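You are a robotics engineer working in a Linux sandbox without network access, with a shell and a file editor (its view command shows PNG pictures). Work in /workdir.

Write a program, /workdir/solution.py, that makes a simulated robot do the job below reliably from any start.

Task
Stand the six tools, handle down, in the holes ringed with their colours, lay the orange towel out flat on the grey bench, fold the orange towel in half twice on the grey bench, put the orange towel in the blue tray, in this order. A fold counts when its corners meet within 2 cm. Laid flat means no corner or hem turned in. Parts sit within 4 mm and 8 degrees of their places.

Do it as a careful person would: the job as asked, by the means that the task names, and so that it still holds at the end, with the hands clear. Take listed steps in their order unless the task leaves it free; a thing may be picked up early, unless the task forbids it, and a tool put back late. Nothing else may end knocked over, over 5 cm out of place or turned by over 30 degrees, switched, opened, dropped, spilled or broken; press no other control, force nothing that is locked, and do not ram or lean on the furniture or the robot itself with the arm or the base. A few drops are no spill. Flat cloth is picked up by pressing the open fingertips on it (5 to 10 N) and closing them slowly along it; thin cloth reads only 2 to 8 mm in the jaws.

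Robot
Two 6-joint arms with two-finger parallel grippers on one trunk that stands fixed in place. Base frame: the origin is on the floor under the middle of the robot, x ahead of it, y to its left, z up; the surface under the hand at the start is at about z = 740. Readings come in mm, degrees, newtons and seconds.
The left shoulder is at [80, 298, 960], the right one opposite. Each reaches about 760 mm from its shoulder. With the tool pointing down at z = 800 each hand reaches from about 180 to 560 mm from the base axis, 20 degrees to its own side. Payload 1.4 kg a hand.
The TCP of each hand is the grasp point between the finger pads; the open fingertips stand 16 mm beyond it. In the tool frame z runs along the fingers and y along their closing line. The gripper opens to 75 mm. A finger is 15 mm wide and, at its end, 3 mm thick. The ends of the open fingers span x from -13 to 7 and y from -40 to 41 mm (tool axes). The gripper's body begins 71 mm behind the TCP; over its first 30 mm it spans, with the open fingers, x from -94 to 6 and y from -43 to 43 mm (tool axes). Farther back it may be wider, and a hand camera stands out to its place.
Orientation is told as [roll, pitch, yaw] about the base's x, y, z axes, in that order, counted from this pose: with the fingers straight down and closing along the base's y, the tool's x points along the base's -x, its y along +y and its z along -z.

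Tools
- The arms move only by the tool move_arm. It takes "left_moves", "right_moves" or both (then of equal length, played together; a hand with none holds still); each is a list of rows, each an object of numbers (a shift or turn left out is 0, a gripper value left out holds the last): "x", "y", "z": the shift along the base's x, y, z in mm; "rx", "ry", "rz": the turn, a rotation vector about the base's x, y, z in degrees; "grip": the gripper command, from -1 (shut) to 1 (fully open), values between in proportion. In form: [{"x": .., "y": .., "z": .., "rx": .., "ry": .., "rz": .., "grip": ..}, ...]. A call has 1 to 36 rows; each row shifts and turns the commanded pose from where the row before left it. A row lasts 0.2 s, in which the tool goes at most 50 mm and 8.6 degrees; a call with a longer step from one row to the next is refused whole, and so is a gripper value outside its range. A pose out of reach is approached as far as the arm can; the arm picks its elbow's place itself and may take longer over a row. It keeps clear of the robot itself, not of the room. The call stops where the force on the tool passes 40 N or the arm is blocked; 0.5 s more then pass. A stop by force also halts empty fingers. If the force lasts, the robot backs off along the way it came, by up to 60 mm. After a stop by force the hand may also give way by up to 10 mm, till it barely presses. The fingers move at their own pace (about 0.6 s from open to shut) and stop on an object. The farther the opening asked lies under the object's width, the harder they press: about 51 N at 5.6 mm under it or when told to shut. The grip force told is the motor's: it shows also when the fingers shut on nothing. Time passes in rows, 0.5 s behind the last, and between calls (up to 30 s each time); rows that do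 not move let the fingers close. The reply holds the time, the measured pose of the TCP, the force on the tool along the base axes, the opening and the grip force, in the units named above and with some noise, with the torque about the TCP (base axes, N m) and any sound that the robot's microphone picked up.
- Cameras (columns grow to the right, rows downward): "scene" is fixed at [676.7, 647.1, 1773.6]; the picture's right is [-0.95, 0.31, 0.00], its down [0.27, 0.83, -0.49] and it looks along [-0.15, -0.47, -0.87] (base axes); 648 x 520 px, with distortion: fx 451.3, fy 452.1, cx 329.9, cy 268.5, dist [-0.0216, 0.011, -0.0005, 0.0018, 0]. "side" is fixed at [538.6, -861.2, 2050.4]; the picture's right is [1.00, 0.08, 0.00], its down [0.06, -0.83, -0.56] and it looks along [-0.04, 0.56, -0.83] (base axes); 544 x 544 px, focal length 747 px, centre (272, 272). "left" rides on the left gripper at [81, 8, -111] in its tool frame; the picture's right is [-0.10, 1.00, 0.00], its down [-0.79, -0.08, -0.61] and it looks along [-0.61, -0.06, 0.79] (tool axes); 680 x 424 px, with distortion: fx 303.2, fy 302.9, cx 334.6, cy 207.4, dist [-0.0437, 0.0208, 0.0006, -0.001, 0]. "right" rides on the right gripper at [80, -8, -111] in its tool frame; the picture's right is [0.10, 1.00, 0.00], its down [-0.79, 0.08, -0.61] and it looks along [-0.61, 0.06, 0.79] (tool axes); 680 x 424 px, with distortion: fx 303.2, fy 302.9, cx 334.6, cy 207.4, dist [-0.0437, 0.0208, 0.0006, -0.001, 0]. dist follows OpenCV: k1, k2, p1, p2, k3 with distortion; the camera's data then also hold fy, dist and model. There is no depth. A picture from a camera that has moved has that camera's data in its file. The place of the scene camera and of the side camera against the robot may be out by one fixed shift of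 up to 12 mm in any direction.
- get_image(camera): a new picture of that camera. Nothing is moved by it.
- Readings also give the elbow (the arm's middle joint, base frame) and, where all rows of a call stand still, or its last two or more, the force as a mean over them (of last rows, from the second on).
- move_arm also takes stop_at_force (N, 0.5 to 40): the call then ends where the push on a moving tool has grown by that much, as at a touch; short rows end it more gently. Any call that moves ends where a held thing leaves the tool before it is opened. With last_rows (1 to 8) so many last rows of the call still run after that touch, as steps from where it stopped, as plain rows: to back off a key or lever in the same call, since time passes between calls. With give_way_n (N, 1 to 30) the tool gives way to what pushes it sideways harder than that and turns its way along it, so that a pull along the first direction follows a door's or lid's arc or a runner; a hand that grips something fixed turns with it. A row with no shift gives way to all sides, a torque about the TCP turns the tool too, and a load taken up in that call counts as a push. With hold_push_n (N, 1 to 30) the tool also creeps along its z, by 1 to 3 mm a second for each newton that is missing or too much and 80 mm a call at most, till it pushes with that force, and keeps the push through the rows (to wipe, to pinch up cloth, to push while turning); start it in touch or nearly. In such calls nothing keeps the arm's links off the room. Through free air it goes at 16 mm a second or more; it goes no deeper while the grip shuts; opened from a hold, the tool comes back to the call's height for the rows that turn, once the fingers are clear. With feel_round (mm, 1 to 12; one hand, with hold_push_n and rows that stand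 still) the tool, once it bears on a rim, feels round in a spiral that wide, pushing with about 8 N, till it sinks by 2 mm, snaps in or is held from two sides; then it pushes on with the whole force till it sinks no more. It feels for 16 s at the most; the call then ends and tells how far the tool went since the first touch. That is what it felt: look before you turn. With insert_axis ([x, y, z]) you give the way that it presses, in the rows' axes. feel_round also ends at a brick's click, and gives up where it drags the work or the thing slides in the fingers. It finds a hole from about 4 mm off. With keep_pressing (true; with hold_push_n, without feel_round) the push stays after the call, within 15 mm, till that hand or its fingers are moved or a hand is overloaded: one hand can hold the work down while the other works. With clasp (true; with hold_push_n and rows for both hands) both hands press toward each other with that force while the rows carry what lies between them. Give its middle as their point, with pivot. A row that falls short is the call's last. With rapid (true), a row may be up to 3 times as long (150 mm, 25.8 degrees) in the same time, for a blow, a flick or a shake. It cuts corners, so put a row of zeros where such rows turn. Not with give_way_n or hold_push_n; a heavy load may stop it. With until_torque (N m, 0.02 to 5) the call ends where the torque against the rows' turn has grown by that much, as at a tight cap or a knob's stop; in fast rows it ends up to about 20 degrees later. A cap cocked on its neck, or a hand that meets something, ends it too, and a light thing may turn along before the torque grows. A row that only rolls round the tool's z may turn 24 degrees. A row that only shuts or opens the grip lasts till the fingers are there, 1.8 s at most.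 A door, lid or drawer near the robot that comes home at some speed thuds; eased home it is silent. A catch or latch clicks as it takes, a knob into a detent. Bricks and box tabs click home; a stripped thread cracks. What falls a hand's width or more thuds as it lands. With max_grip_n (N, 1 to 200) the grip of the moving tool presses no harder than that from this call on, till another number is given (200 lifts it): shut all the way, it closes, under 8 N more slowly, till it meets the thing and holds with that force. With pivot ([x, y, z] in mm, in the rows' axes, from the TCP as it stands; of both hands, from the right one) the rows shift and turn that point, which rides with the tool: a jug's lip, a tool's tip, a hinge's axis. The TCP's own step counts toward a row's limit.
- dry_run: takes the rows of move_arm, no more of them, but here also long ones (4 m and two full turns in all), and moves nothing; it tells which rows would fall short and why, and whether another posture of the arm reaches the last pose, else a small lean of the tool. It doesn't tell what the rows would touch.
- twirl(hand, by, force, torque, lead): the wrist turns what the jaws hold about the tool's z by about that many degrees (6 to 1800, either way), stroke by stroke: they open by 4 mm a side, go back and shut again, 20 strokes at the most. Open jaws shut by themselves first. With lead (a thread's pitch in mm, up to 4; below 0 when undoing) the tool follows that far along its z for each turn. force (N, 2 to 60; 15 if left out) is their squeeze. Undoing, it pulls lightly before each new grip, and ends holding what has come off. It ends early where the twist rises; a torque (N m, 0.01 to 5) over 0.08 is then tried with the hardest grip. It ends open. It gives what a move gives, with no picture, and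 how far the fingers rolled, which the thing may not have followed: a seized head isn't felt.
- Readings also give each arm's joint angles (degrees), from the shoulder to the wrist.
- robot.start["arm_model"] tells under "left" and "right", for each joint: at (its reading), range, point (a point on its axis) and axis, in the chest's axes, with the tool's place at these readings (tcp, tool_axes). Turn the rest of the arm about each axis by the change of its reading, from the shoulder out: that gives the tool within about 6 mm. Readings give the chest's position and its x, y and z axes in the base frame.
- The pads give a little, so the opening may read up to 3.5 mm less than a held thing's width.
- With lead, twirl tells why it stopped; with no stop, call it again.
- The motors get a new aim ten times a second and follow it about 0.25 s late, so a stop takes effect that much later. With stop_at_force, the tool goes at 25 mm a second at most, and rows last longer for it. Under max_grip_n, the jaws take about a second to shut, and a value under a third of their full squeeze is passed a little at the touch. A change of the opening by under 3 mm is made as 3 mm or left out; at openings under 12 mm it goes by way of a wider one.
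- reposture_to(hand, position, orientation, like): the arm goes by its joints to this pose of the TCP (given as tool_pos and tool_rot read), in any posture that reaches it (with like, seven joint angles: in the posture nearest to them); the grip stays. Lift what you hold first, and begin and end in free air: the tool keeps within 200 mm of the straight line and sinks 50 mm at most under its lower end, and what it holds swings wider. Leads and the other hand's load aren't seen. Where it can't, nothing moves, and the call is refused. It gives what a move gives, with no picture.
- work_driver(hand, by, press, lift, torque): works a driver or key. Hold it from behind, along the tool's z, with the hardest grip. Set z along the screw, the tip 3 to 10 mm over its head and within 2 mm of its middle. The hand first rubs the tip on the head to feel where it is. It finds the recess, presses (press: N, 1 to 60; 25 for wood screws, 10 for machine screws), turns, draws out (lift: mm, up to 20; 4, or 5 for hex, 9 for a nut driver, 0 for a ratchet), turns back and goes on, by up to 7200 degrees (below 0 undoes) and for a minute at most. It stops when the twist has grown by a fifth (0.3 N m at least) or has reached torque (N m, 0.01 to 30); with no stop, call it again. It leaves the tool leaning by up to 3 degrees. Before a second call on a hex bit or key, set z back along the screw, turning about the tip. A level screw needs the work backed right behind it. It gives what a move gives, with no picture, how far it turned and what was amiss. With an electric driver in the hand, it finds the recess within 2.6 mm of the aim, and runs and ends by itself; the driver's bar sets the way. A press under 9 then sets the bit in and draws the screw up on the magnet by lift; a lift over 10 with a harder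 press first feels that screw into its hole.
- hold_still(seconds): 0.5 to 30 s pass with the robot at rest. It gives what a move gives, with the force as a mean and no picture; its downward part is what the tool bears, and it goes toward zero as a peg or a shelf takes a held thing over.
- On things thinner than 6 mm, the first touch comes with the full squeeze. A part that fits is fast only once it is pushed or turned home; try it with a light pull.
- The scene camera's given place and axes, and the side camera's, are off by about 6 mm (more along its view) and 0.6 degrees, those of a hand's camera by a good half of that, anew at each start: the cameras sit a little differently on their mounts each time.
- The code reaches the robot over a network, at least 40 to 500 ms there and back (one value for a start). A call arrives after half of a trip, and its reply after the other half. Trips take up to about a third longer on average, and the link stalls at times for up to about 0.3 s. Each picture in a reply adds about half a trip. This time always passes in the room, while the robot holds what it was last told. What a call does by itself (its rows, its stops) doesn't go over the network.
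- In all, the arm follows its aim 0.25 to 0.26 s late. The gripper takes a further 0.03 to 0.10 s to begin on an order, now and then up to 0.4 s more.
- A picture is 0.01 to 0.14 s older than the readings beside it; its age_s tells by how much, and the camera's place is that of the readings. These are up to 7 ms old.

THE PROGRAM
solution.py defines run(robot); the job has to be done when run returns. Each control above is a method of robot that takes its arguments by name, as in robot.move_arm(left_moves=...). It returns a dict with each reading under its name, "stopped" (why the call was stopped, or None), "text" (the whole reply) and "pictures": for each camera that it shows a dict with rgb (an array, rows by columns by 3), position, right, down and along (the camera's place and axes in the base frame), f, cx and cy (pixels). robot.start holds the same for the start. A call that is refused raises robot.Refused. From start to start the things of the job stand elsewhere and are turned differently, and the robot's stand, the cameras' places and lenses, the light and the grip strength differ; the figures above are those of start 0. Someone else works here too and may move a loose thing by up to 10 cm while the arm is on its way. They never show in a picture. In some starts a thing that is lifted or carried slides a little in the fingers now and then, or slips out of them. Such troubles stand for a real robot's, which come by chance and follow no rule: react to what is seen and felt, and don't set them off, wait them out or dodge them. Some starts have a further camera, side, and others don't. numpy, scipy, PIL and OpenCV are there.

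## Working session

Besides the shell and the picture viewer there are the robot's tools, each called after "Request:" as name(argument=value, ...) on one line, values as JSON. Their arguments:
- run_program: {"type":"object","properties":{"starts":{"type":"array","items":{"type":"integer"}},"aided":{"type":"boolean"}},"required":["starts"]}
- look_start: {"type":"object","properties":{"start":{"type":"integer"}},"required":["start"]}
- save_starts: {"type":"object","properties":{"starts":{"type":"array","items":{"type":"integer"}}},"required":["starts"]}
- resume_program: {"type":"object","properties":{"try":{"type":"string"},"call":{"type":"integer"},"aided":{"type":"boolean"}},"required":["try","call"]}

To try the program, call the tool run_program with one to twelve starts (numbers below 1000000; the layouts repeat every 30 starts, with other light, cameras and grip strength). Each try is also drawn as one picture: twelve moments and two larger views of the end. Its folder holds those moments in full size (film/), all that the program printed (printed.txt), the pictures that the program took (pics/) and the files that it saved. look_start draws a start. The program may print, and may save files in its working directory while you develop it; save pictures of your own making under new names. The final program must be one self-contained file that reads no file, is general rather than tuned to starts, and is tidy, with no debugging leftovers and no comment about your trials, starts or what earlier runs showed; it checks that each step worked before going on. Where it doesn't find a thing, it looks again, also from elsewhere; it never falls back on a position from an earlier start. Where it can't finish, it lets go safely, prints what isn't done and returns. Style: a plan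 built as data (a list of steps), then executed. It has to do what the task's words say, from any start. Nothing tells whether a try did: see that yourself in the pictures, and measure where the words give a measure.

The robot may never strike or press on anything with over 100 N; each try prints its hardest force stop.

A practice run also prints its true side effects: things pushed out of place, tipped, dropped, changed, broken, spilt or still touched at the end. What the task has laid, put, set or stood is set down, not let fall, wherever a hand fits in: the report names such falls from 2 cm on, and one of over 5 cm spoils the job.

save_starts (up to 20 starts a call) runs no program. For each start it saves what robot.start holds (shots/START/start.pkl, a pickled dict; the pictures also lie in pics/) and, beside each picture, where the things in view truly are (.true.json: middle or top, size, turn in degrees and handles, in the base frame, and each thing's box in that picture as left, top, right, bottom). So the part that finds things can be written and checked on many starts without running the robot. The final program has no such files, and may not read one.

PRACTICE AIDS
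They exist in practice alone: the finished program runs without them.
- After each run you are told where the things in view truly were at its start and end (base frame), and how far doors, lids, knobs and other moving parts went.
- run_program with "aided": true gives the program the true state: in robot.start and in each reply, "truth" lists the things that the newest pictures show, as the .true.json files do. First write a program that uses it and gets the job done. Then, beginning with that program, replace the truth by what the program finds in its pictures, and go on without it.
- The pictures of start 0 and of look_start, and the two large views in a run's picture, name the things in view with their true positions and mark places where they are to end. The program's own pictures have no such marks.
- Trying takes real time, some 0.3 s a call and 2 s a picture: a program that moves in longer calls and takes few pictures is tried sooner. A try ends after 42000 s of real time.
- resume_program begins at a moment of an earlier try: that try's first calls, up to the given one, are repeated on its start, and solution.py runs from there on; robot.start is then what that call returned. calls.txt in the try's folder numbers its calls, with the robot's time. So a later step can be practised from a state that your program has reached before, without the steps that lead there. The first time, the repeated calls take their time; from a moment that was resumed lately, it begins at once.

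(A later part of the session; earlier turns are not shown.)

```bash
cd /workdir; python3 dev/v.py 052 19 2 4 9 | cut -c1-260
```

```text
19: tray |0.3 R2:28/f0.17/w3.1 trail397 L0:33/f0.21/w4.3 S470>457 flaps L3:23/f0.12/w3.8 A2(77,35 w295 z12 76%) A3(71,91 w295 z12 72%) |0.72 L0:15/f0.08/w4.6 R1:20/f0.08/w4.8 T3(408,393 w293 z8 93%) T6(397,373 w288 z3 93%) T4(364,354 w297 z3 82%) T3(397,419 w2
    pinch/w4.1,3.4 Y7 [187 0, 151 0] [193 170 ] [3 3 ] [-122 174 ] Y0 [210 0, 198 0] [217 217 ] [3 3 ] [-132 164 ] Y8 [218 0, 129 0] [228 150 ] [3 3 ] [-83 203 ] <DONE #261 t561 0.52 757.0 [291. 298.   5.  13. 291. 298.]>
    pinch/w7.0,8.6 <DONE #279 t590 0.28 780.0 [22. 16. 29.  9. 12. 12.]>
    pinch/w8.4 <NOT #304 t628 0.27 788.0 [27. 27. 32. 14. 14.  6.]>
2: |0.3 R2:15/f0.11/w3.5 trail279 L0:3/f0.07/w4.3 S380>376 S470>462 flaps L3:5/f0.12/w3.9 A3(89,133 w289 z21 61%) A2(77,86 w292 z19 70%) |0.7 L0:2/f0.09/w4.3 R1:10/f0.28/w4.7 T4(369,337 w295 z6 82%) T6(422,392 w295 z6 95%) T3(406,371 w295 z7 92%) T4(382,382 w2
    pinch/w3.5,3.9 Y7 [194 0, 144 0] [189 132 ] [3 3 ] [-114 177 ] Y0 [227 0, 211 0] [221 200 ] [3 3 ] [-126 170 ] Y8 [182 0, 147 0] [179 136 ] [3 3 ] [-125 168 ] <DONE #337 t743 0.52 767.0 [297. 304.  21.  21. 277. 283.]>
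    !the towel has moved! <NOT #344 t752 0.52 767.0 [297. 304.  21.  21. 277. 283.]>
4: |0.3 R2:13/f0.13/w3.1 trail359 L0:48/f0.16/w8.3 S470>448 flaps L3:14/f0.28/w4.3 A3(117,141 w253 z3 69%) A2(88,86 w293 z4 72%) |0.72 L0:13/f0.09/w4.1 R1:12/f0.08/w4.1 T4(393,402 w292 z6 95%) T6(386,433 w289 z6 96%) T3(441,403 w297 z6 97%) |0.98 L0:12/f0.11/w
    pinch/w4.0,4.1 Y0 [184 0, 155 0] [166 135 ] [3 3 ] [-104 192 ] Y7 [190 0, 98 0] [182 85 ] [3 4 ] [-59 222 ] Y8 [174 0, 84 0] [173 80 ] [3 3 ] [-63 220 ] <NOT #204 t464 0.49 775.0 [282. 293.   6.  12. 287. 297.]>
    |0.49 R0:204/f0.09/w4.1 trail218 L1:6/f0.11/w5.0 S285>278 S380>325 trail278 R3:11/f0.15/w5.2 S380>372 S470>457 flaps R0:13/f0.10/w3.8 A2(76,173 w97 z9 42%) A3(85,187 w102 z9 42%) |0.42 !it does not come to lie flat! <NOT #299 t672 0.42 800.0 [199. 177. 278
9: tray |0.3 R2:12/f0.18/w3.6 trail303 L0:4/f0.13/w4.4 S380>374 S470>454 flaps L3:6/f0.11/w4.2 A2(77,36 w295 z4 78%) A3(102,56 w295 z5 74%) |0.74 L0:2/f0.09/w4.2 R1:7/f0.09/w4.4 T3(411,402 w293 z5 95%) T4(358,353 w292 z5 79%) T6(420,419 w296 z5 98%) <DONE #151
    pinch/w4.2,4.6 Y8 [161 0, 152 0] [157 149 ] [3 5 ] [-113 182 ] Y7 [194 0, 165 0] [189 163 ] [3 5 ] [-110 184 ] Y0 [217 0, 205 0] [213 204 ] [3 5 ] [-117 177 ] <NOT #184 t378 0.51 762.0 [289. 286.  10.  19. 299. 296.]>
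    |0.51 R3:211/f0.15/w4.8 trail216 L1:38/f0.27/w6.5 S285>272 S380>309 trail225 R0:159/f0.26/w4.6 S285>277 S380>317 trail185 L2:2/f0.20/w4.2 S285>259 trail248 R3:51/f0.14/w8.2 S380>349 !the towel does not hang out!
    |0.34 !it does not come to lie flat! <NOT #300 t614 0.34 806.0 [264. 205. 145.  68. 177. 109.]>
```

```bash
cd /workdir; for s in 19 2 4 9; do echo == $s; grep -nE "slab|DONE|STEP|sight|TROUBLE|in tray|apex|down |lifted|  in " runs/052_start$s/log.txt | cut -c1-330 | awk -v s=$s '{print}' | tail -n 40 | head -60; done | cut -c1-300
```

```text
== 19
9:  47.3 #27   sight right 210 0.87
10:  47.3 #27   sight left 227 0.99
11:  47.3 #27   sight left 218 0.95
12:  47.3 #27   sight left 44 0.25
13:  47.3 #27   sight left 233 0.94
14:  47.3 #27   sight left 220 0.91
18:  57.1 #29 STEP 
19:  57.1 #29 STEP lay the towel flat
30:  82.5 #47   slab [[409, -33], [532, -238], [650, -76], [510, 99]] [200. 239. 167. 225.] 0.52 lack [ 13.4 100.    3.6   2.2] creased 20108.0 | [[435,19,743],[503,-89,745],[628,-125,747],[494,34,764]] 0.3
86: 212.1 #108   slab [[332, 62], [340, -235], [657, -235], [623, 65]] [317. 298. 291. 303.] 0.89 lack [10.   5.3  5.2  4.6] creased 6244.0 | [[333,71,743],[353,-224,752],[647,-212,775],[599,68,764]] 0.72
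150: 342.9 #161   slab [[269, 58], [269, -238], [648, -244], [701, 49]] [378. 297. 431. 299.] 0.89 lack [ 2.3  2.   7.  12.3] creased 0.0 | [[279,70,753],[283,-215,752],[618,-206,743],[687,75,743]] 0.96
191: 426.0 #197   slab [[256, 46], [261, -244], [673, -244], [673, 53]] [411. 291. 417. 298.] 0.92 lack [0.8 4.4 4.9 3.6] creased 456.0 | [[264,65,749],[280,-218,757],[683,-219,743],[669,78,743]] 1.0
220: 480.2 #223   slab [[266, 55], [258, -239], [670, -261], [687, 35]] [412. 295. 422. 298.] 0.9 lack [1.4 3.5 3.6 2.2] creased 212.0 | [[275,69,749],[276,-218,757],[682,-236,743],[685,62,743]] 1.0
222: 484.9 #228   slab [[267, 55], [258, -241], [674, -262], [687, 36]] [417. 297. 420. 298.] 0.93 lack [0.9 3.8 4.1 2.3] creased 252.0 | [[275,69,749],[276,-218,757],[682,-236,743],[685,62,743]] 1.0
223: 484.9 #228 DONE lay the towel flat open 1.0 top 757.0 pairs [287. 509. 410. 406. 496. 298.] by height [[0, 0, 743], [-3, -298, 743], [-410, 7, 749], [-409, -280, 757]] tray ([427.0, -392.0, 755.0], -88.0)
225: 484.9 #228 STEP fold the towel in half
227: 493.5 #230   sight left [[5.0, -1.0], [1.0, -17.0], [2.0, -3.0], [1.0, -7.0]] [312. 248.  40. 240.] 0.98 57.8 34.72
228: 493.5 #231   sight right [[-14.0, -9.0], [4.0, -4.0], [-2.0, -5.0], [-8.0, -0.0]] [112. 336.   0.   0.] 0.98 16.93 12.5
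237: 521.3 #242   apex left 3.8 [[591.0, -49.0], [296.0, -13.0]] [[20.0, -19.0], [24.0, 17.0]] [  8.  88. 256.   0.] 0.89 lack [1.6 0.8] creased 0.0 | [[280,-200,992],[546,-174,1006],[596,-30,743],[300,-7,743]] 0.45
244: 533.6 #246   apex left 3.6 [[582.0, -2.0], [288.0, 10.0]] [[11.0, -0.0], [15.0, 12.0]] [  8. 104. 208.   0.] 0.89 lack [1.7 0.4] creased 0.0 | [[281,-198,993],[548,-173,1011],[586,17,743],[290,17,743]] 0.54
251: 543.6 #250   apex left 3.8 [[621.0, -71.0], [339.0, 18.0]] [[50.0, -59.0], [66.0, 30.0]] [ 16.  80. 264.  88.] 0.81 lack [1.3 0.8] creased 0.0 | [[281,-198,989],[548,-175,1006],[625,-50,743],[339,28,743]] 0.49
254: 546.4 #252   apex left 3.8 [[617.0, -71.0], [336.0, 17.0]] [[46.0, -69.0], [63.0, 19.0]] [ 16.  64. 288.  80.] 0.82 lack [1.3 0.9] creased 0.0 | [[277,-188,909],[549,-167,929],[626,-49,743],[339,28,743]] 0.53
255: 546.4 #253   apex right 3.1 [[618.0, -80.0], [333.0, 10.0]] [[47.0, -26.0], [60.0, 64.0]] [  8.  96. 112.   0.] 0.84 lack [0.4 1. ] creased 0.0 | [[277,-188,909],[549,-167,928],[626,-49,743],[339,28,743]] 0.53
257: 552.0 #254   down [ 0.7 -4.8 14.8] 3.8 [-4.8 -0.9 10.5] 3.1 | [[329,-19,758],[589,-94,779],[625,-50,743],[339,32,743]] 0.52
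260: 561.1 #261   slab [[336, 19], [269, -174], [558, -268], [618, -72]] [303. 204. 296. 205.] 1.0 lack [1.7 4.5 0.4 0.7] creased 0.0 | [[338,28,752],[616,-57,753],[626,-49,743],[339,33,743]] 0.52
261: 561.1 #261 DONE fold the towel in half open 0.52 top 757.0 pairs [291. 298.   5.  13. 291. 298.] by height [[0, 0, 743], [287, -82, 743], [-1, -5, 752], [277, -90, 753]] tray ([427.0, -392.0, 755.0], -88.0)
263: 561.1 #261 STEP fold the towel in half again
265: 566.3 #263   sight left [[0.0, -2.0], [5.0, -1.0], [4.0, -7.0], [2.0, 1.0]] [232. 240. 104. 176.] 0.98 54.49 32.4
266: 566.3 #264   sight right [[4.0, 20.0], [5.0, 7.0], [9.0, 11.0], [12.0, 2.0]] [240. 240. 112. 240.] 0.97 24.18 32.4
270: 577.8 #270   apex left 4.3 [[453.0, -218.0], [506.0, -26.0]] [[2.0, 11.0], [-12.0, 10.0]] [ 16. 120. 184.   0.] 0.89 lack [0.7 0.4] creased 0.0 | [[301,29,881],[496,-18,753],[504,-10,743],[304,37,871]] 0.37
271: 577.8 #271   apex right 8.4 [[454.0, -219.0], [509.0, -23.0]] [[3.0, 11.0], [-8.0, 12.0]] [  8.   0. 200. 112.] 0.86 lack [0.7 1.1] creased 0.0 | [[301,29,881],[496,-18,753],[504,-10,743],[304,37,871]] 0.37
273: 582.6 #272   down [-5.9 -6.4 27.8] 4.3 [ 0.7  7.6 22.3] 8.4 | [[465,-11,785],[497,-17,749],[504,-10,743],[467,-4,774]] 0.25
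276: 590.7 #279   slab [[363, 11], [320, -192], [470, -235], [520, -31]] [156. 209. 163. 210.] 0.86 lack [ 2.8  7.5 23.8  6.9] creased 0.0 | [[519,-11,748],[497,-15,748],[503,-8,743],[491,-5,768]] 0.28
277: 590.7 #279 DONE fold the towel in half again open 0.28 top 780.0 pairs [22. 16. 29.  9. 12. 12.] by height [[0, 0, 743], [16, -3, 748], [-6, -7, 748], [-12, 3, 768]] tray ([427.0, -392.0, 755.0], -88.0)
279: 590.7 #279 STEP put the towel in the tray
282: 596.7 #284   sight right [[-0.0, 4.0], [-3.0, -3.0], [2.0, -4.0], [-9.0, -6.0]] [  0. 128. 168. 128.] 0.88 50.91 23.98
287: 608.7 #293   lifted 7.9 | [[519,-45,750],[495,-47,748],[502,-40,743],[492,-34,765]] 0.2
289: 615.3 #294   in 7.7 [-10.6 -74.6  18.5] | [[509,-289,754],[482,-292,752],[484,-276,749],[477,-279,770]] 0.26
296: 628.7 #304   in tray 38356 43.19 [ 414.  -412.5  740. ] -0.34 | [[509,-284,753],[482,-289,752],[484,-275,748],[478,-276,769]] 0.27
297: 628.7 #304 NOT DONE put the towel in the tray open 0.27 top 788.0 pairs [27. 27. 32. 14. 14.  6.] by height [[0, 0, 748], [-2, -14, 752], [25, -9, 753], [-6, -1, 769]] tray ([427.0, -392.0, 755.0], -88.0)
== 2
1:  45.8 #27   sight scene 248 0.91
2:  45.8 #27   sight side 241 0.89
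3:  45.8 #27   sight left 227 0.99
4:  45.8 #27   sight right 225 0.93
5:  45.8 #27   sight right 205 0.94
6:  45.8 #27   sight right 228 0.87
7:  45.8 #27   sight right 198 0.84
8:  45.8 #27   sight right 234 0.89
9:  45.8 #27   sight right 215 0.84
10:  45.8 #27   sight left 242 0.99
11:  45.8 #27   sight left 201 0.91
12:  45.8 #27   sight left 183 0.92
13:  45.8 #27   sight left 217 0.92
14:  45.8 #27   sight left 235 0.96
18:  54.5 #29 STEP 
19:  54.5 #29 STEP lay the towel flat
23:  59.4 #34   slab [[411, -58], [511, -215], [682, -129], [517, 79]] [192. 186. 173. 266.] 0.55 lack [14.   0.9 37.5 15. ] creased 26152.0 | [[435,-31,743],[503,-139,745],[628,-175,747],[494,-16,764]] 0.3
80: 189.0 #95   slab [[318, 68], [324, -233], [624, -221], [604, 73]] [300. 302. 286. 295.] 0.85 lack [ 4.3 11.1 23.7  1.3] creased 8328.0 | [[322,68,743],[331,-224,759],[599,-209,766],[588,79,755]] 0.7
144: 318.3 #147   slab [[253, 98], [233, -197], [634, -237], [661, 56]] [402. 297. 410. 295.] 0.92 lack [5.2 2.2 1.3 4.3] creased 4252.0 | [[260,95,752],[242,-190,756],[626,-247,746],[661,47,743]] 0.98
178: 388.0 #179   slab [[322, 13], [350, -278], [638, -248], [642, 53]] [289. 294. 322. 303.] 0.9 lack [6.4 6.9 2.9 5.6] creased 12904.0 | [[549,56,752],[540,-229,754],[348,-279,743],[324,11,752]] 0.74
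212: 458.5 #211   slab [[333, 98], [323, -198], [635, -216], [647, 84]] [312. 297. 315. 301.] 0.99 lack [2.9 7.5 2.4 0.9] creased 3604.0 | [[338,97,745],[325,-198,755],[527,-210,749],[557,73,759]] 0.77
246: 529.1 #245   slab [[322, 2], [364, -288], [639, -252], [645, 49]] [277. 295. 326. 303.] 0.9 lack [5.9 1.2 4.6 1.6] creased 5668.0 | [[557,66,748],[501,-216,754],[360,-278,760],[324,0,750]] 0.73
310: 663.9 #299   slab [[229, 112], [257, -180], [668, -157], [643, 140]] [412. 293. 414. 298.] 0.96 lack [11.9  0.9  5.6  0.9] creased 140.0 | [[646,135,743],[661,-163,743],[249,-176,743],[238,103,748]] 1.0
312: 667.4 #304   slab [[228, 112], [257, -180], [668, -157], [643, 139]] [412. 294. 415. 299.] 0.96 lack [13.6  0.8  5.9  1.3] creased 160.0 | [[646,135,743],[661,-163,743],[249,-176,743],[238,103,748]] 1.0
313: 667.4 #304 DONE lay the towel flat open 1.0 top 753.0 pairs [298. 504. 409. 412. 500. 279.] by height [[0, 0, 743], [15, -298, 743], [-397, -311, 743], [-408, -32, 748]] tray ([507.0, -406.0, 755.0], -92.0)
315: 667.4 #304 STEP fold the towel in half
317: 675.2 #306   sight left [[2.0, -3.0], [-4.0, -9.0], [-3.0, -2.0], [6.0, 0.0]] [304. 248.  80. 224.] 0.9 41.15 20.27
318: 675.2 #307   sight right [[1.0, 5.0], [-1.0, 3.0], [0.0, 8.0], [-1.0, 7.0]] [ 96. 344.   0.   0.] 1.0 15.37 29.91
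327: 702.8 #318   apex left 2.7 [[588.0, -37.0], [290.0, 13.0]] [[34.0, -33.0], [34.0, 17.0]] [ 16.  80. 280. 104.] 0.84 lack [6.4 0.8] creased 0.0 | [[291,8,743],[582,-49,743],[536,-196,1007],[273,-169,1011]] 0.47
334: 715.1 #322   apex left 2.7 [[576.0, 30.0], [277.0, 46.0]] [[22.0, -2.0], [21.0, 14.0]] [ 16.  96. 192.  64.] 0.79 lack [4.8 0.9] creased 0.0 | [[279,40,743],[575,19,743],[539,-194,1008],[273,-171,1009]] 0.58
341: 725.6 #326   apex left 2.7 [[576.0, -34.0], [278.0, 1.0]] [[22.0, -22.0], [22.0, 13.0]] [ 16.  80. 288. 112.] 0.86 lack [5.4 0.9] creased 0.0 | [[280,-2,743],[573,-45,743],[537,-196,1010],[273,-168,1012]] 0.45
344: 728.5 #328   apex left 2.7 [[578.0, -31.0], [277.0, -5.0]] [[24.0, -17.0], [21.0, 9.0]] [ 16.  88. 304. 120.] 0.86 lack [7.7 1.1] creased 0.0 | [[279,-7,743],[574,-42,743],[539,-185,924],[270,-156,925]] 0.52
345: 728.5 #329   apex right 3.9 [[577.0, -31.0], [283.0, 5.0]] [[23.0, -7.0], [28.0, 29.0]] [  8. 104.  88.   0.] 0.81 lack [3.4 0.9] creased 24.0 | [[279,-7,743],[574,-42,743],[539,-185,924],[270,-156,925]] 0.52
347: 734.2 #330   down [-0.8 -2.2 19.4] 2.7 [-0.9 -4.8 14.2] 3.9 | [[281,-3,743],[574,-42,743],[570,-93,776],[311,-44,783]] 0.52
350: 743.1 #337   slab [[278, -3], [260, -216], [560, -231], [583, -32]] [300. 213. 306. 200.] 0.91 lack [1.5 0.2 0.3 8.8] creased 0.0 | [[279,-4,743],[574,-41,743],[577,-62,767],[299,-10,749]] 0.52
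351: 743.1 #337 DONE fold the towel in half open 0.52 top 767.0 pairs [297. 304.  21.  21. 277. 283.] by height [[0, 0, 743], [295, -37, 743], [20, -6, 749], [298, -58, 767]] tray ([507.0, -406.0, 755.0], -92.0)
353: 743.1 #337 STEP fold the towel in half again
355: 748.0 #339   sight left [[-2.0, -2.0], [-3.0, 1.0], [-3.0, -35.0], [1.0, -1.0]] [240. 216. 120. 240.] 0.98 57.82 32.4
356: 748.0 #339 TROUBLE the towel has moved | [[279,-4,743],[574,-41,743],[577,-62,767],[299,-10,749]] 0.52
358: 752.4 #344 NOT DONE fold the towel in half again open 0.52 top 767.0 pairs [297. 304.  21.  21. 277. 283.] by height [[0, 0, 743], [295, -37, 743], [20, -6, 749], [298, -58, 767]] tray ([507.0, -406.0, 755.0], -92.0)
== 4
1:  53.4 #27   sight scene 244 0.85
2:  53.4 #27   sight side 279 0.98
3:  53.4 #27   sight left 243 0.98
4:  53.4 #27   sight right 211 0.91
5:  53.4 #27   sight right 223 0.89
6:  53.4 #27   sight right 206 0.8
7:  53.4 #27   sight right 183 0.9
8:  53.4 #27   sight right 206 0.83
9:  53.4 #27   sight right 207 0.84
10:  53.4 #27   sight left 245 0.96
11:  53.4 #27   sight left 211 0.94
12:  53.4 #27   sight left 189 0.97
13:  53.4 #27   sight left 222 0.94
14:  53.4 #27   sight left 218 0.93
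18:  63.0 #29 STEP 
19:  63.0 #29 STEP lay the towel flat
23:  68.1 #34   slab [[504, 179], [398, 37], [521, -152], [650, -10]] [226. 178. 240. 192.] 0.52 lack [21.7 13.3 80.5 13.8] creased 20024.0 | [[435,69,743],[503,-39,745],[628,-75,747],[494,84,764]] 0.3
79: 209.3 #95   slab [[334, 161], [338, -133], [637, -135], [629, 164]] [299. 295. 295. 300.] 0.95 lack [3.7 3.4 3.5 2.3] creased 3724.0 | [[350,159,743],[348,-134,744],[626,-139,768],[619,151,758]] 0.72
120: 301.1 #132   slab [[273, 160], [265, -126], [658, -177], [690, 118]] [396. 288. 420. 298.] 0.88 lack [14.   6.9  3.9  3.6] creased 1412.0 | [[300,155,744],[287,-132,751],[665,-182,746],[703,113,743]] 0.98
154: 376.9 #165   slab [[263, 156], [262, -132], [678, -147], [666, 147]] [416. 289. 403. 296.] 0.91 lack [6.7 3.9 8.2 0.7] creased 260.0 | [[285,159,743],[285,-129,751],[685,-147,745],[680,151,743]] 0.99
156: 381.6 #170   slab [[263, 156], [262, -132], [678, -147], [666, 147]] [416. 290. 403. 295.] 0.92 lack [7.9 5.3 7.7 0.9] creased 256.0 | [[285,159,743],[285,-129,751],[685,-147,745],[680,151,743]] 0.99
157: 381.6 #170 DONE lay the towel flat open 0.99 top 756.0 pairs [288. 504. 395. 400. 484. 298.] by height [[0, 0, 743], [395, -8, 743], [400, -306, 745], [0, -288, 751]] tray ([431.0, -328.0, 755.0], -86.0)
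159: 381.6 #170 STEP fold the towel in half
161: 390.3 #172   sight left [[-1.0, 1.0], [-4.0, -15.0], [0.0, -0.0], [-6.0, -4.0]] [288. 248.  64. 256.] 0.96 37.47 34.72
162: 390.3 #173   sight right [[-14.0, -5.0], [5.0, -1.0], [-0.0, 3.0], [-8.0, 6.0]] [104. 392.   8.   0.] 0.99 20.05 17.26
171: 423.1 #185   apex left 3.8 [[615.0, 29.0], [310.0, 59.0]] [[46.0, -19.0], [35.0, 11.0]] [  8.  72. 304. 112.] 0.85 lack [3.  0.8] creased 4.0 | [[284,-135,989],[549,-129,1005],[614,9,743],[318,40,743]] 0.46
178: 434.2 #189   apex left 3.8 [[612.0, -27.0], [327.0, 64.0]] [[42.0, -65.0], [53.0, 26.0]] [  8.   8. 280.   0.] 0.52 lack [0.6 0.6] creased 0.0 | [[286,-136,988],[550,-129,999],[644,-41,744],[363,56,743]] 0.41
185: 445.8 #193   apex left 3.8 [[632.0, -41.0], [349.0, 48.0]] [[63.0, -71.0], [74.0, 18.0]] [ 16.  72. 312. 128.] 0.82 lack [2.1 1. ] creased 0.0 | [[285,-135,985],[549,-132,1001],[642,-46,743],[359,47,743]] 0.4
188: 449.0 #195   apex left 3.8 [[625.0, -39.0], [347.0, 49.0]] [[56.0, -73.0], [73.0, 15.0]] [  8.  80. 304. 104.] 0.88 lack [1.1 1.1] creased 0.0 | [[282,-126,908],[551,-124,921],[642,-46,743],[359,47,743]] 0.48
189: 449.0 #196   apex right 4.0 [[606.0, -15.0], [311.0, 13.0]] [[37.0, -11.0], [37.0, 17.0]] [  0.   0. 120.   0.] 0.65 lack [1.1 1.1] creased 192.0 | [[282,-126,908],[551,-124,921],[642,-46,743],[359,47,743]] 0.48
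191: 455.7 #197   down [-0.1 -4.  14.1] 3.8 [-1.9 -3.5 14.8] 4.0 | [[355,-6,758],[587,-68,772],[641,-45,743],[359,47,743]] 0.49
194: 464.3 #204   slab [[347, 46], [279, -178], [584, -198], [627, -38]] [305. 235. 293. 166.] 0.92 lack [ 2.6 24.4  6.8  1.1] creased 0.0 | [[362,43,750],[633,-36,747],[641,-45,743],[359,48,743]] 0.49
195: 464.3 #204 NOT DONE fold the towel in half open 0.49 top 775.0 pairs [282. 293.   6.  12. 287. 297.] by height [[0, 0, 743], [282, -93, 743], [274, -84, 747], [3, -5, 750]] tray ([431.0, -328.0, 755.0], -86.0)
196: 464.3 #204   slab [[346, 45], [275, -187], [589, -192], [633, -31]] [314. 244. 297. 167.] 0.89 lack [ 1.3 30.6  2.9  2.8] creased 3748.0 | [[362,43,750],[633,-36,747],[641,-45,743],[359,48,743]] 0.49
197: 464.3 #204 STEP lay the towel flat
201: 469.3 #209   slab [[346, 45], [275, -186], [589, -193], [634, -30]] [314. 243. 297. 169.] 0.91 lack [ 1.2 31.2  3.1  2.6] creased 3848.0 | [[362,43,750],[633,-36,747],[641,-45,743],[359,48,743]] 0.49
281: 667.4 #294   slab [[349, 58], [336, -75], [633, -105], [636, 112]] [298. 135. 292. 218.] 0.75 lack [14.4  3.   3.1 22.3] creased 7836.0 | [[623,-113,771],[628,86,744],[449,-81,749],[347,-78,744]] 0.42
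283: 667.4 #294 TROUBLE it does not come to lie flat | [[623,-113,771],[628,86,744],[449,-81,749],[347,-78,744]] 0.42
285: 672.4 #299 NOT DONE lay the towel flat open 0.42 top 800.0 pairs [199. 177. 278. 245. 325. 102.] by height [[0, 0, 744], [-281, -164, 744], [-179, -167, 749], [-5, -199, 771]] tray ([431.0, -328.0, 755.0], -86.0)
== 9
1:  47.6 #27   sight scene 245 0.91
2:  47.6 #27   sight side 263 0.97
3:  47.6 #27   sight left 234 0.96
4:  47.6 #27   sight right 204 0.91
5:  47.6 #27   sight right 237 0.89
6:  47.6 #27   sight right 212 0.93
7:  47.6 #27   sight right 169 0.88
8:  47.6 #27   sight right 233 0.89
9:  47.6 #27   sight right 195 0.82
10:  47.6 #27   sight left 236 0.98
11:  47.6 #27   sight left 223 0.93
12:  47.6 #27   sight left 155 0.93
13:  47.6 #27   sight left 202 0.95
14:  47.6 #27   sight left 234 0.95
18:  57.3 #29 STEP 
19:  57.3 #29 STEP lay the towel flat
30:  84.2 #48   slab [[403, -18], [499, -178], [675, -94], [505, 112]] [195. 186. 167. 268.] 0.63 lack [10.9 42.5 39.8 11.3] creased 22448.0 | [[435,19,743],[503,-89,745],[628,-125,747],[494,34,764]] 0.3
88: 212.2 #108   slab [[353, 70], [305, -218], [627, -254], [653, 43]] [324. 293. 301. 300.] 0.89 lack [2.9 7.3 7.  7.3] creased 6016.0 | [[364,82,743],[318,-210,745],[627,-242,756],[608,48,763]] 0.74
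129: 299.6 #146   slab [[262, 60], [265, -235], [673, -250], [679, 50]] [408. 296. 417. 302.] 0.88 lack [11.2  8.3  2.8 10.6] creased 368.0 | [[276,61,743],[282,-224,754],[681,-241,745],[682,55,743]] 1.0
131: 303.8 #151   slab [[261, 59], [265, -236], [673, -250], [678, 51]] [408. 296. 417. 301.] 0.89 lack [9.8 6.3 2.3 9.6] creased 356.0 | [[276,61,743],[282,-224,754],[681,-241,745],[682,55,743]] 1.0
132: 303.8 #151 DONE lay the towel flat open 1.0 top 755.0 pairs [285. 505. 406. 399. 488. 296.] by height [[0, 0, 743], [406, -6, 743], [405, -302, 745], [6, -285, 754]] tray ([450.0, -408.0, 755.0], -90.0)
134: 303.8 #151 STEP fold the towel in half
136: 312.0 #153   sight left [[3.0, 2.0], [-3.0, 2.0], [5.0, 6.0], [-4.0, 0.0]] [304. 288.  72. 264.] 1.0 56.29 34.72
137: 312.0 #154   sight right [[-15.0, -2.0], [3.0, 2.0], [-2.0, 4.0], [-9.0, 8.0]] [104. 344.   0.   0.] 1.0 20.81 16.59
146: 339.2 #165   apex left 3.6 [[597.0, -48.0], [306.0, -39.0]] [[25.0, -4.0], [34.0, 5.0]] [ 16.  96. 296. 112.] 0.8 lack [4.3 2.8] creased 40.0 | [[283,-198,991],[552,-192,1009],[604,-51,745],[309,-43,743]] 0.42
153: 349.1 #169   apex left 3.6 [[600.0, -35.0], [309.0, -6.0]] [[27.0, -15.0], [37.0, 14.0]] [ 24.  96. 272. 104.] 0.83 lack [1.8 0.8] creased 16.0 | [[282,-197,990],[551,-194,1008],[606,-37,745],[312,-11,743]] 0.48
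160: 361.2 #173   apex left 3.6 [[593.0, 5.0], [300.0, 17.0]] [[20.0, -3.0], [29.0, 9.0]] [  8.  96. 232.  80.] 0.82 lack [1.  0.7] creased 4.0 | [[282,-196,989],[551,-193,1012],[599,4,745],[305,13,743]] 0.54
163: 363.8 #175   apex left 3.8 [[593.0, 5.0], [302.0, 16.0]] [[20.0, -5.0], [31.0, 6.0]] [ 16. 104. 264.  96.] 0.83 lack [1.2 0.3] creased 32.0 | [[282,-190,908],[555,-187,932],[600,3,745],[305,13,743]] 0.55
164: 363.8 #176   apex right 4.6 [[589.0, -10.0], [291.0, 6.0]] [[17.0, -2.0], [20.0, 14.0]] [  8. 112.  72.   0.] 0.75 lack [0.7 0.6] creased 0.0 | [[282,-190,908],[555,-187,932],[600,3,745],[305,13,743]] 0.55
166: 368.8 #177   down [-0.8 -4.5 13.9] 3.8 [ 2.8  1.4 16.2] 4.6 | [[313,-22,755],[584,-49,783],[600,8,745],[305,12,743]] 0.51
169: 378.4 #184   slab [[296, 9], [294, -200], [592, -202], [601, 4]] [297. 210. 304. 207.] 0.73 lack [ 7.5  3.9  2.  14.7] creased 304.0 | [[315,15,756],[603,-9,749],[601,10,745],[305,13,743]] 0.51
170: 378.4 #184 NOT DONE fold the towel in half open 0.51 top 762.0 pairs [289. 286.  10.  19. 299. 296.] by height [[0, 0, 743], [296, -3, 745], [298, -22, 749], [10, 2, 756]] tray ([450.0, -408.0, 755.0], -90.0)
171: 378.4 #184   slab [[296, 9], [294, -200], [597, -200], [602, 3]] [303. 211. 306. 204.] 0.98 lack [ 5.5  6.   2.7 10.9] creased 6216.0 | [[315,15,756],[603,-9,749],[601,10,745],[305,13,743]] 0.51
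172: 378.4 #184 STEP lay the towel flat
176: 382.5 #189   slab [[295, 9], [294, -200], [597, -199], [601, 3]] [303. 210. 306. 204.] 0.97 lack [ 4.3  5.7  2.3 11. ] creased 6152.0 | [[315,15,756],[603,-9,749],[601,10,745],[305,13,743]] 0.51
260: 597.4 #287 TROUBLE the towel does not hang out | [[418,-259,746],[625,-243,751],[603,-330,818],[535,-277,1003]] 0.15
266: 610.8 #295   slab [[562, 49], [374, -134], [467, -232], [706, -163]] [135. 263. 257. 249.] 0.58 lack [32.6  3.2 20.8 72. ] creased 15836.0 | [[381,-123,743],[639,-180,755],[586,-137,748],[511,-58,779]] 0.34
268: 610.8 #295 TROUBLE it does not come to lie flat | [[381,-123,743],[639,-180,755],[586,-137,748],[511,-58,779]] 0.34
270: 614.8 #300 NOT DONE lay the towel flat open 0.34 top 806.0 pairs [264. 205. 145.  68. 177. 109.] by height [[0, 0, 743], [205, -14, 748], [258, -57, 755], [130, 65, 779]] tray ([450.0, -408.0, 755.0], -90.0)
```

```bash
cd /workdir; cat dev/pick.py; cat dev/top.py; ls runs/052_start19 | head -100; ls runs/052_start19/film
```

```text
exec(open('/workdir/dev/env.py').read())
# usage: pick.py run tag[:k] camera cols scale [starts...]   one view per start
import glob
run,tag,cam,cols,scale=sys.argv[1:6]
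k=0
if ':' in tag: tag,k=tag.split(':'); k=int(k)
dirs=sorted(glob.glob(f'/workdir/runs/{run}_start*'),key=lambda d:int(d.split('start')[-1]))
if len(sys.argv)>6: dirs=[f'/workdir/runs/{run}_start{s}' for s in sys.argv[6:]]
ims=[]
for d in dirs:
    fs=sorted(glob.glob(d+f'/d*_{tag}.pkl'))
    if not fs or k>=len(fs): continue
    vs=[v for v in load(fs[k]) if v.name in cam.split(',') or cam=='any']
    for v in vs:
        im=v.rgb[...,::-1].copy()
        if os.environ.get('TINT'):
            im[v.free==0]=(im[v.free==0]*0.6+[50,0,50]).astype(np.uint8)
            cv2.drawContours(im,cv2.findContours(v.towel.astype(np.uint8),cv2.RETR_LIST,1)[0],-1,(0,255,0),1)
        if v.name in SIDES: im=cv2.rotate(im,cv2.ROTATE_180)
        elif os.environ.get('CROP'):
            c=v.project(np.array([[450,-50,760.]]))[0].astype(int); r=int(os.environ['CROP'])
            im=cv2.resize(im[max(c[1]-r,0):c[1]+r,max(c[0]-r,0):c[0]+r],(420,420),interpolation=cv2.INTER_CUBIC)
        im=np.ascontiguousarray(im)
        cv2.putText(im,d.split('start')[-1],(5,28),0,1,(0,255,255),2)
        ims.append(im)
mont(ims,'/workdir/dev/m.png',int(cols),float(scale))
exec(open('/workdir/dev/env.py').read())
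# usage: top.py run tag[<prev] cam cols scale [starts...]  rectified views of all dumps with this tag (that follow a dump whose tag starts with prev)
import glob
run,tag,cam,cols,scale=sys.argv[1:6]
prev=''
if '<' in tag: tag,prev=tag.split('<')
dirs=sorted(glob.glob(f'/workdir/runs/{run}_start*'),key=lambda d:int(d.split('start')[-1]))
if len(sys.argv)>6: dirs=[f'/workdir/runs/{run}_start{s}' for s in sys.argv[6:]]
ims=[]
lo,hi=eval(os.environ.get('BOX','(190,-270),(730,230)'))
for d in dirs:
    fs=sorted(glob.glob(d+'/d[0-9]*.pkl'))
    for k,f in enumerate(fs):
        t=os.path.basename(f)[5:-4]
        if not any(t==x or (x.endswith('*') and t.startswith(x[:-1])) for x in tag.split(',')) or (prev and not os.path.basename(fs[k-1])[5:].startswith(prev)): continue
        vs=load(f)
        plan=Plan(lo,hi,1.0)
        for v in [v for v in vs if v.name in cam.split(',') or cam=='any']:
            im=plan.lay(v,v.rgb[...,::-1].copy(),BENCH+4)
            m=plan.lay(v,v.towel.astype(np.float32),BENCH+4)>0.5
            if m.any(): im=np.clip(im*(200/np.percentile(im[m][:,2],80)),0,255).astype(np.uint8)
            if os.environ.get('TIPS'):
                for tip in towel_footprint(vs).tips():
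                    p=plan.index(tip.point)[::-1].astype(int); q=plan.index(tip.point+30*along(tip.inward))[::-1].astype(int)
                    cv2.circle(im,tuple(p.tolist()),5,(0,255,0) if tip.flaw<0.22 else (0,255,255) if tip.flaw<0.4 else (0,0,255),2); cv2.line(im,tuple(p.tolist()),tuple(q.tolist()),(0,255,0),1)
            im=np.ascontiguousarray(im[::-1,::-1])
            cv2.putText(im,'%s %s %s'%(d.split('start')[-1],os.path.basename(f)[1:-4],v.name[0]),(5,28),0,0.9,(0,255,255),2)
            ims.append(im)
a,b=eval(os.environ.get('RANGE','0,999'))
print(len(ims))
mont(ims[a:b],'/workdir/dev/m.png',int(cols),float(scale))
calls.txt
cp_228.pkl
cp_261.pkl
cp_279.pkl
cp_29.pkl
d001_over.pkl
d002_wall.pkl
d003_over.pkl
d004_tip.pkl
d005_trail.pkl
d006_tip.pkl
d007_tips.pkl
d008_tip.pkl
d009_away2.pkl
d010_away3.pkl
d011_over.pkl
d012_tip.pkl
d013_tip.pkl
d014_toward3.pkl
d015_toward6.pkl
d016_toward4.pkl
d017_toward3.pkl
d018_toward4.pkl
d019_toward6.pkl
d020_over.pkl
d021_tip.pkl
d022_tip.pkl
d023_toward3.pkl
d024_toward4.pkl
d025_toward6.pkl
d026_over.pkl
d027_tip.pkl
d028_tip.pkl
d029_toward6.pkl
d030_over.pkl
d031_after.pkl
d032_hover.pkl
d033_hover.pkl
d034_apex.pkl
d035_apex.pkl
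d036_apex.pkl
d037_apex.pkl
d038_apex.pkl
d039_after.pkl
d040_hover.pkl
d041_hover.pkl
d042_apex.pkl
d043_apex.pkl
d044_after.pkl
d045_hover.pkl
d046_lifted.pkl
d047_after.pkl
d048_intray.pkl
film
film.png
log.txt
pics
printed.txt
solution.py
00_0s.png
01_37s.png
02_83s.png
03_123s.png
04_186s.png
05_238s.png
06_319s.png
07_402s.png
08_471s.png
09_511s.png
10_592s.png
11_629s.png
```

```bash
cd /workdir; BOX="(190,-560),(730,230)" python3 dev/top.py 052 after,intray left,right 4 0.55 19 2 4 9
```

```text
27
```

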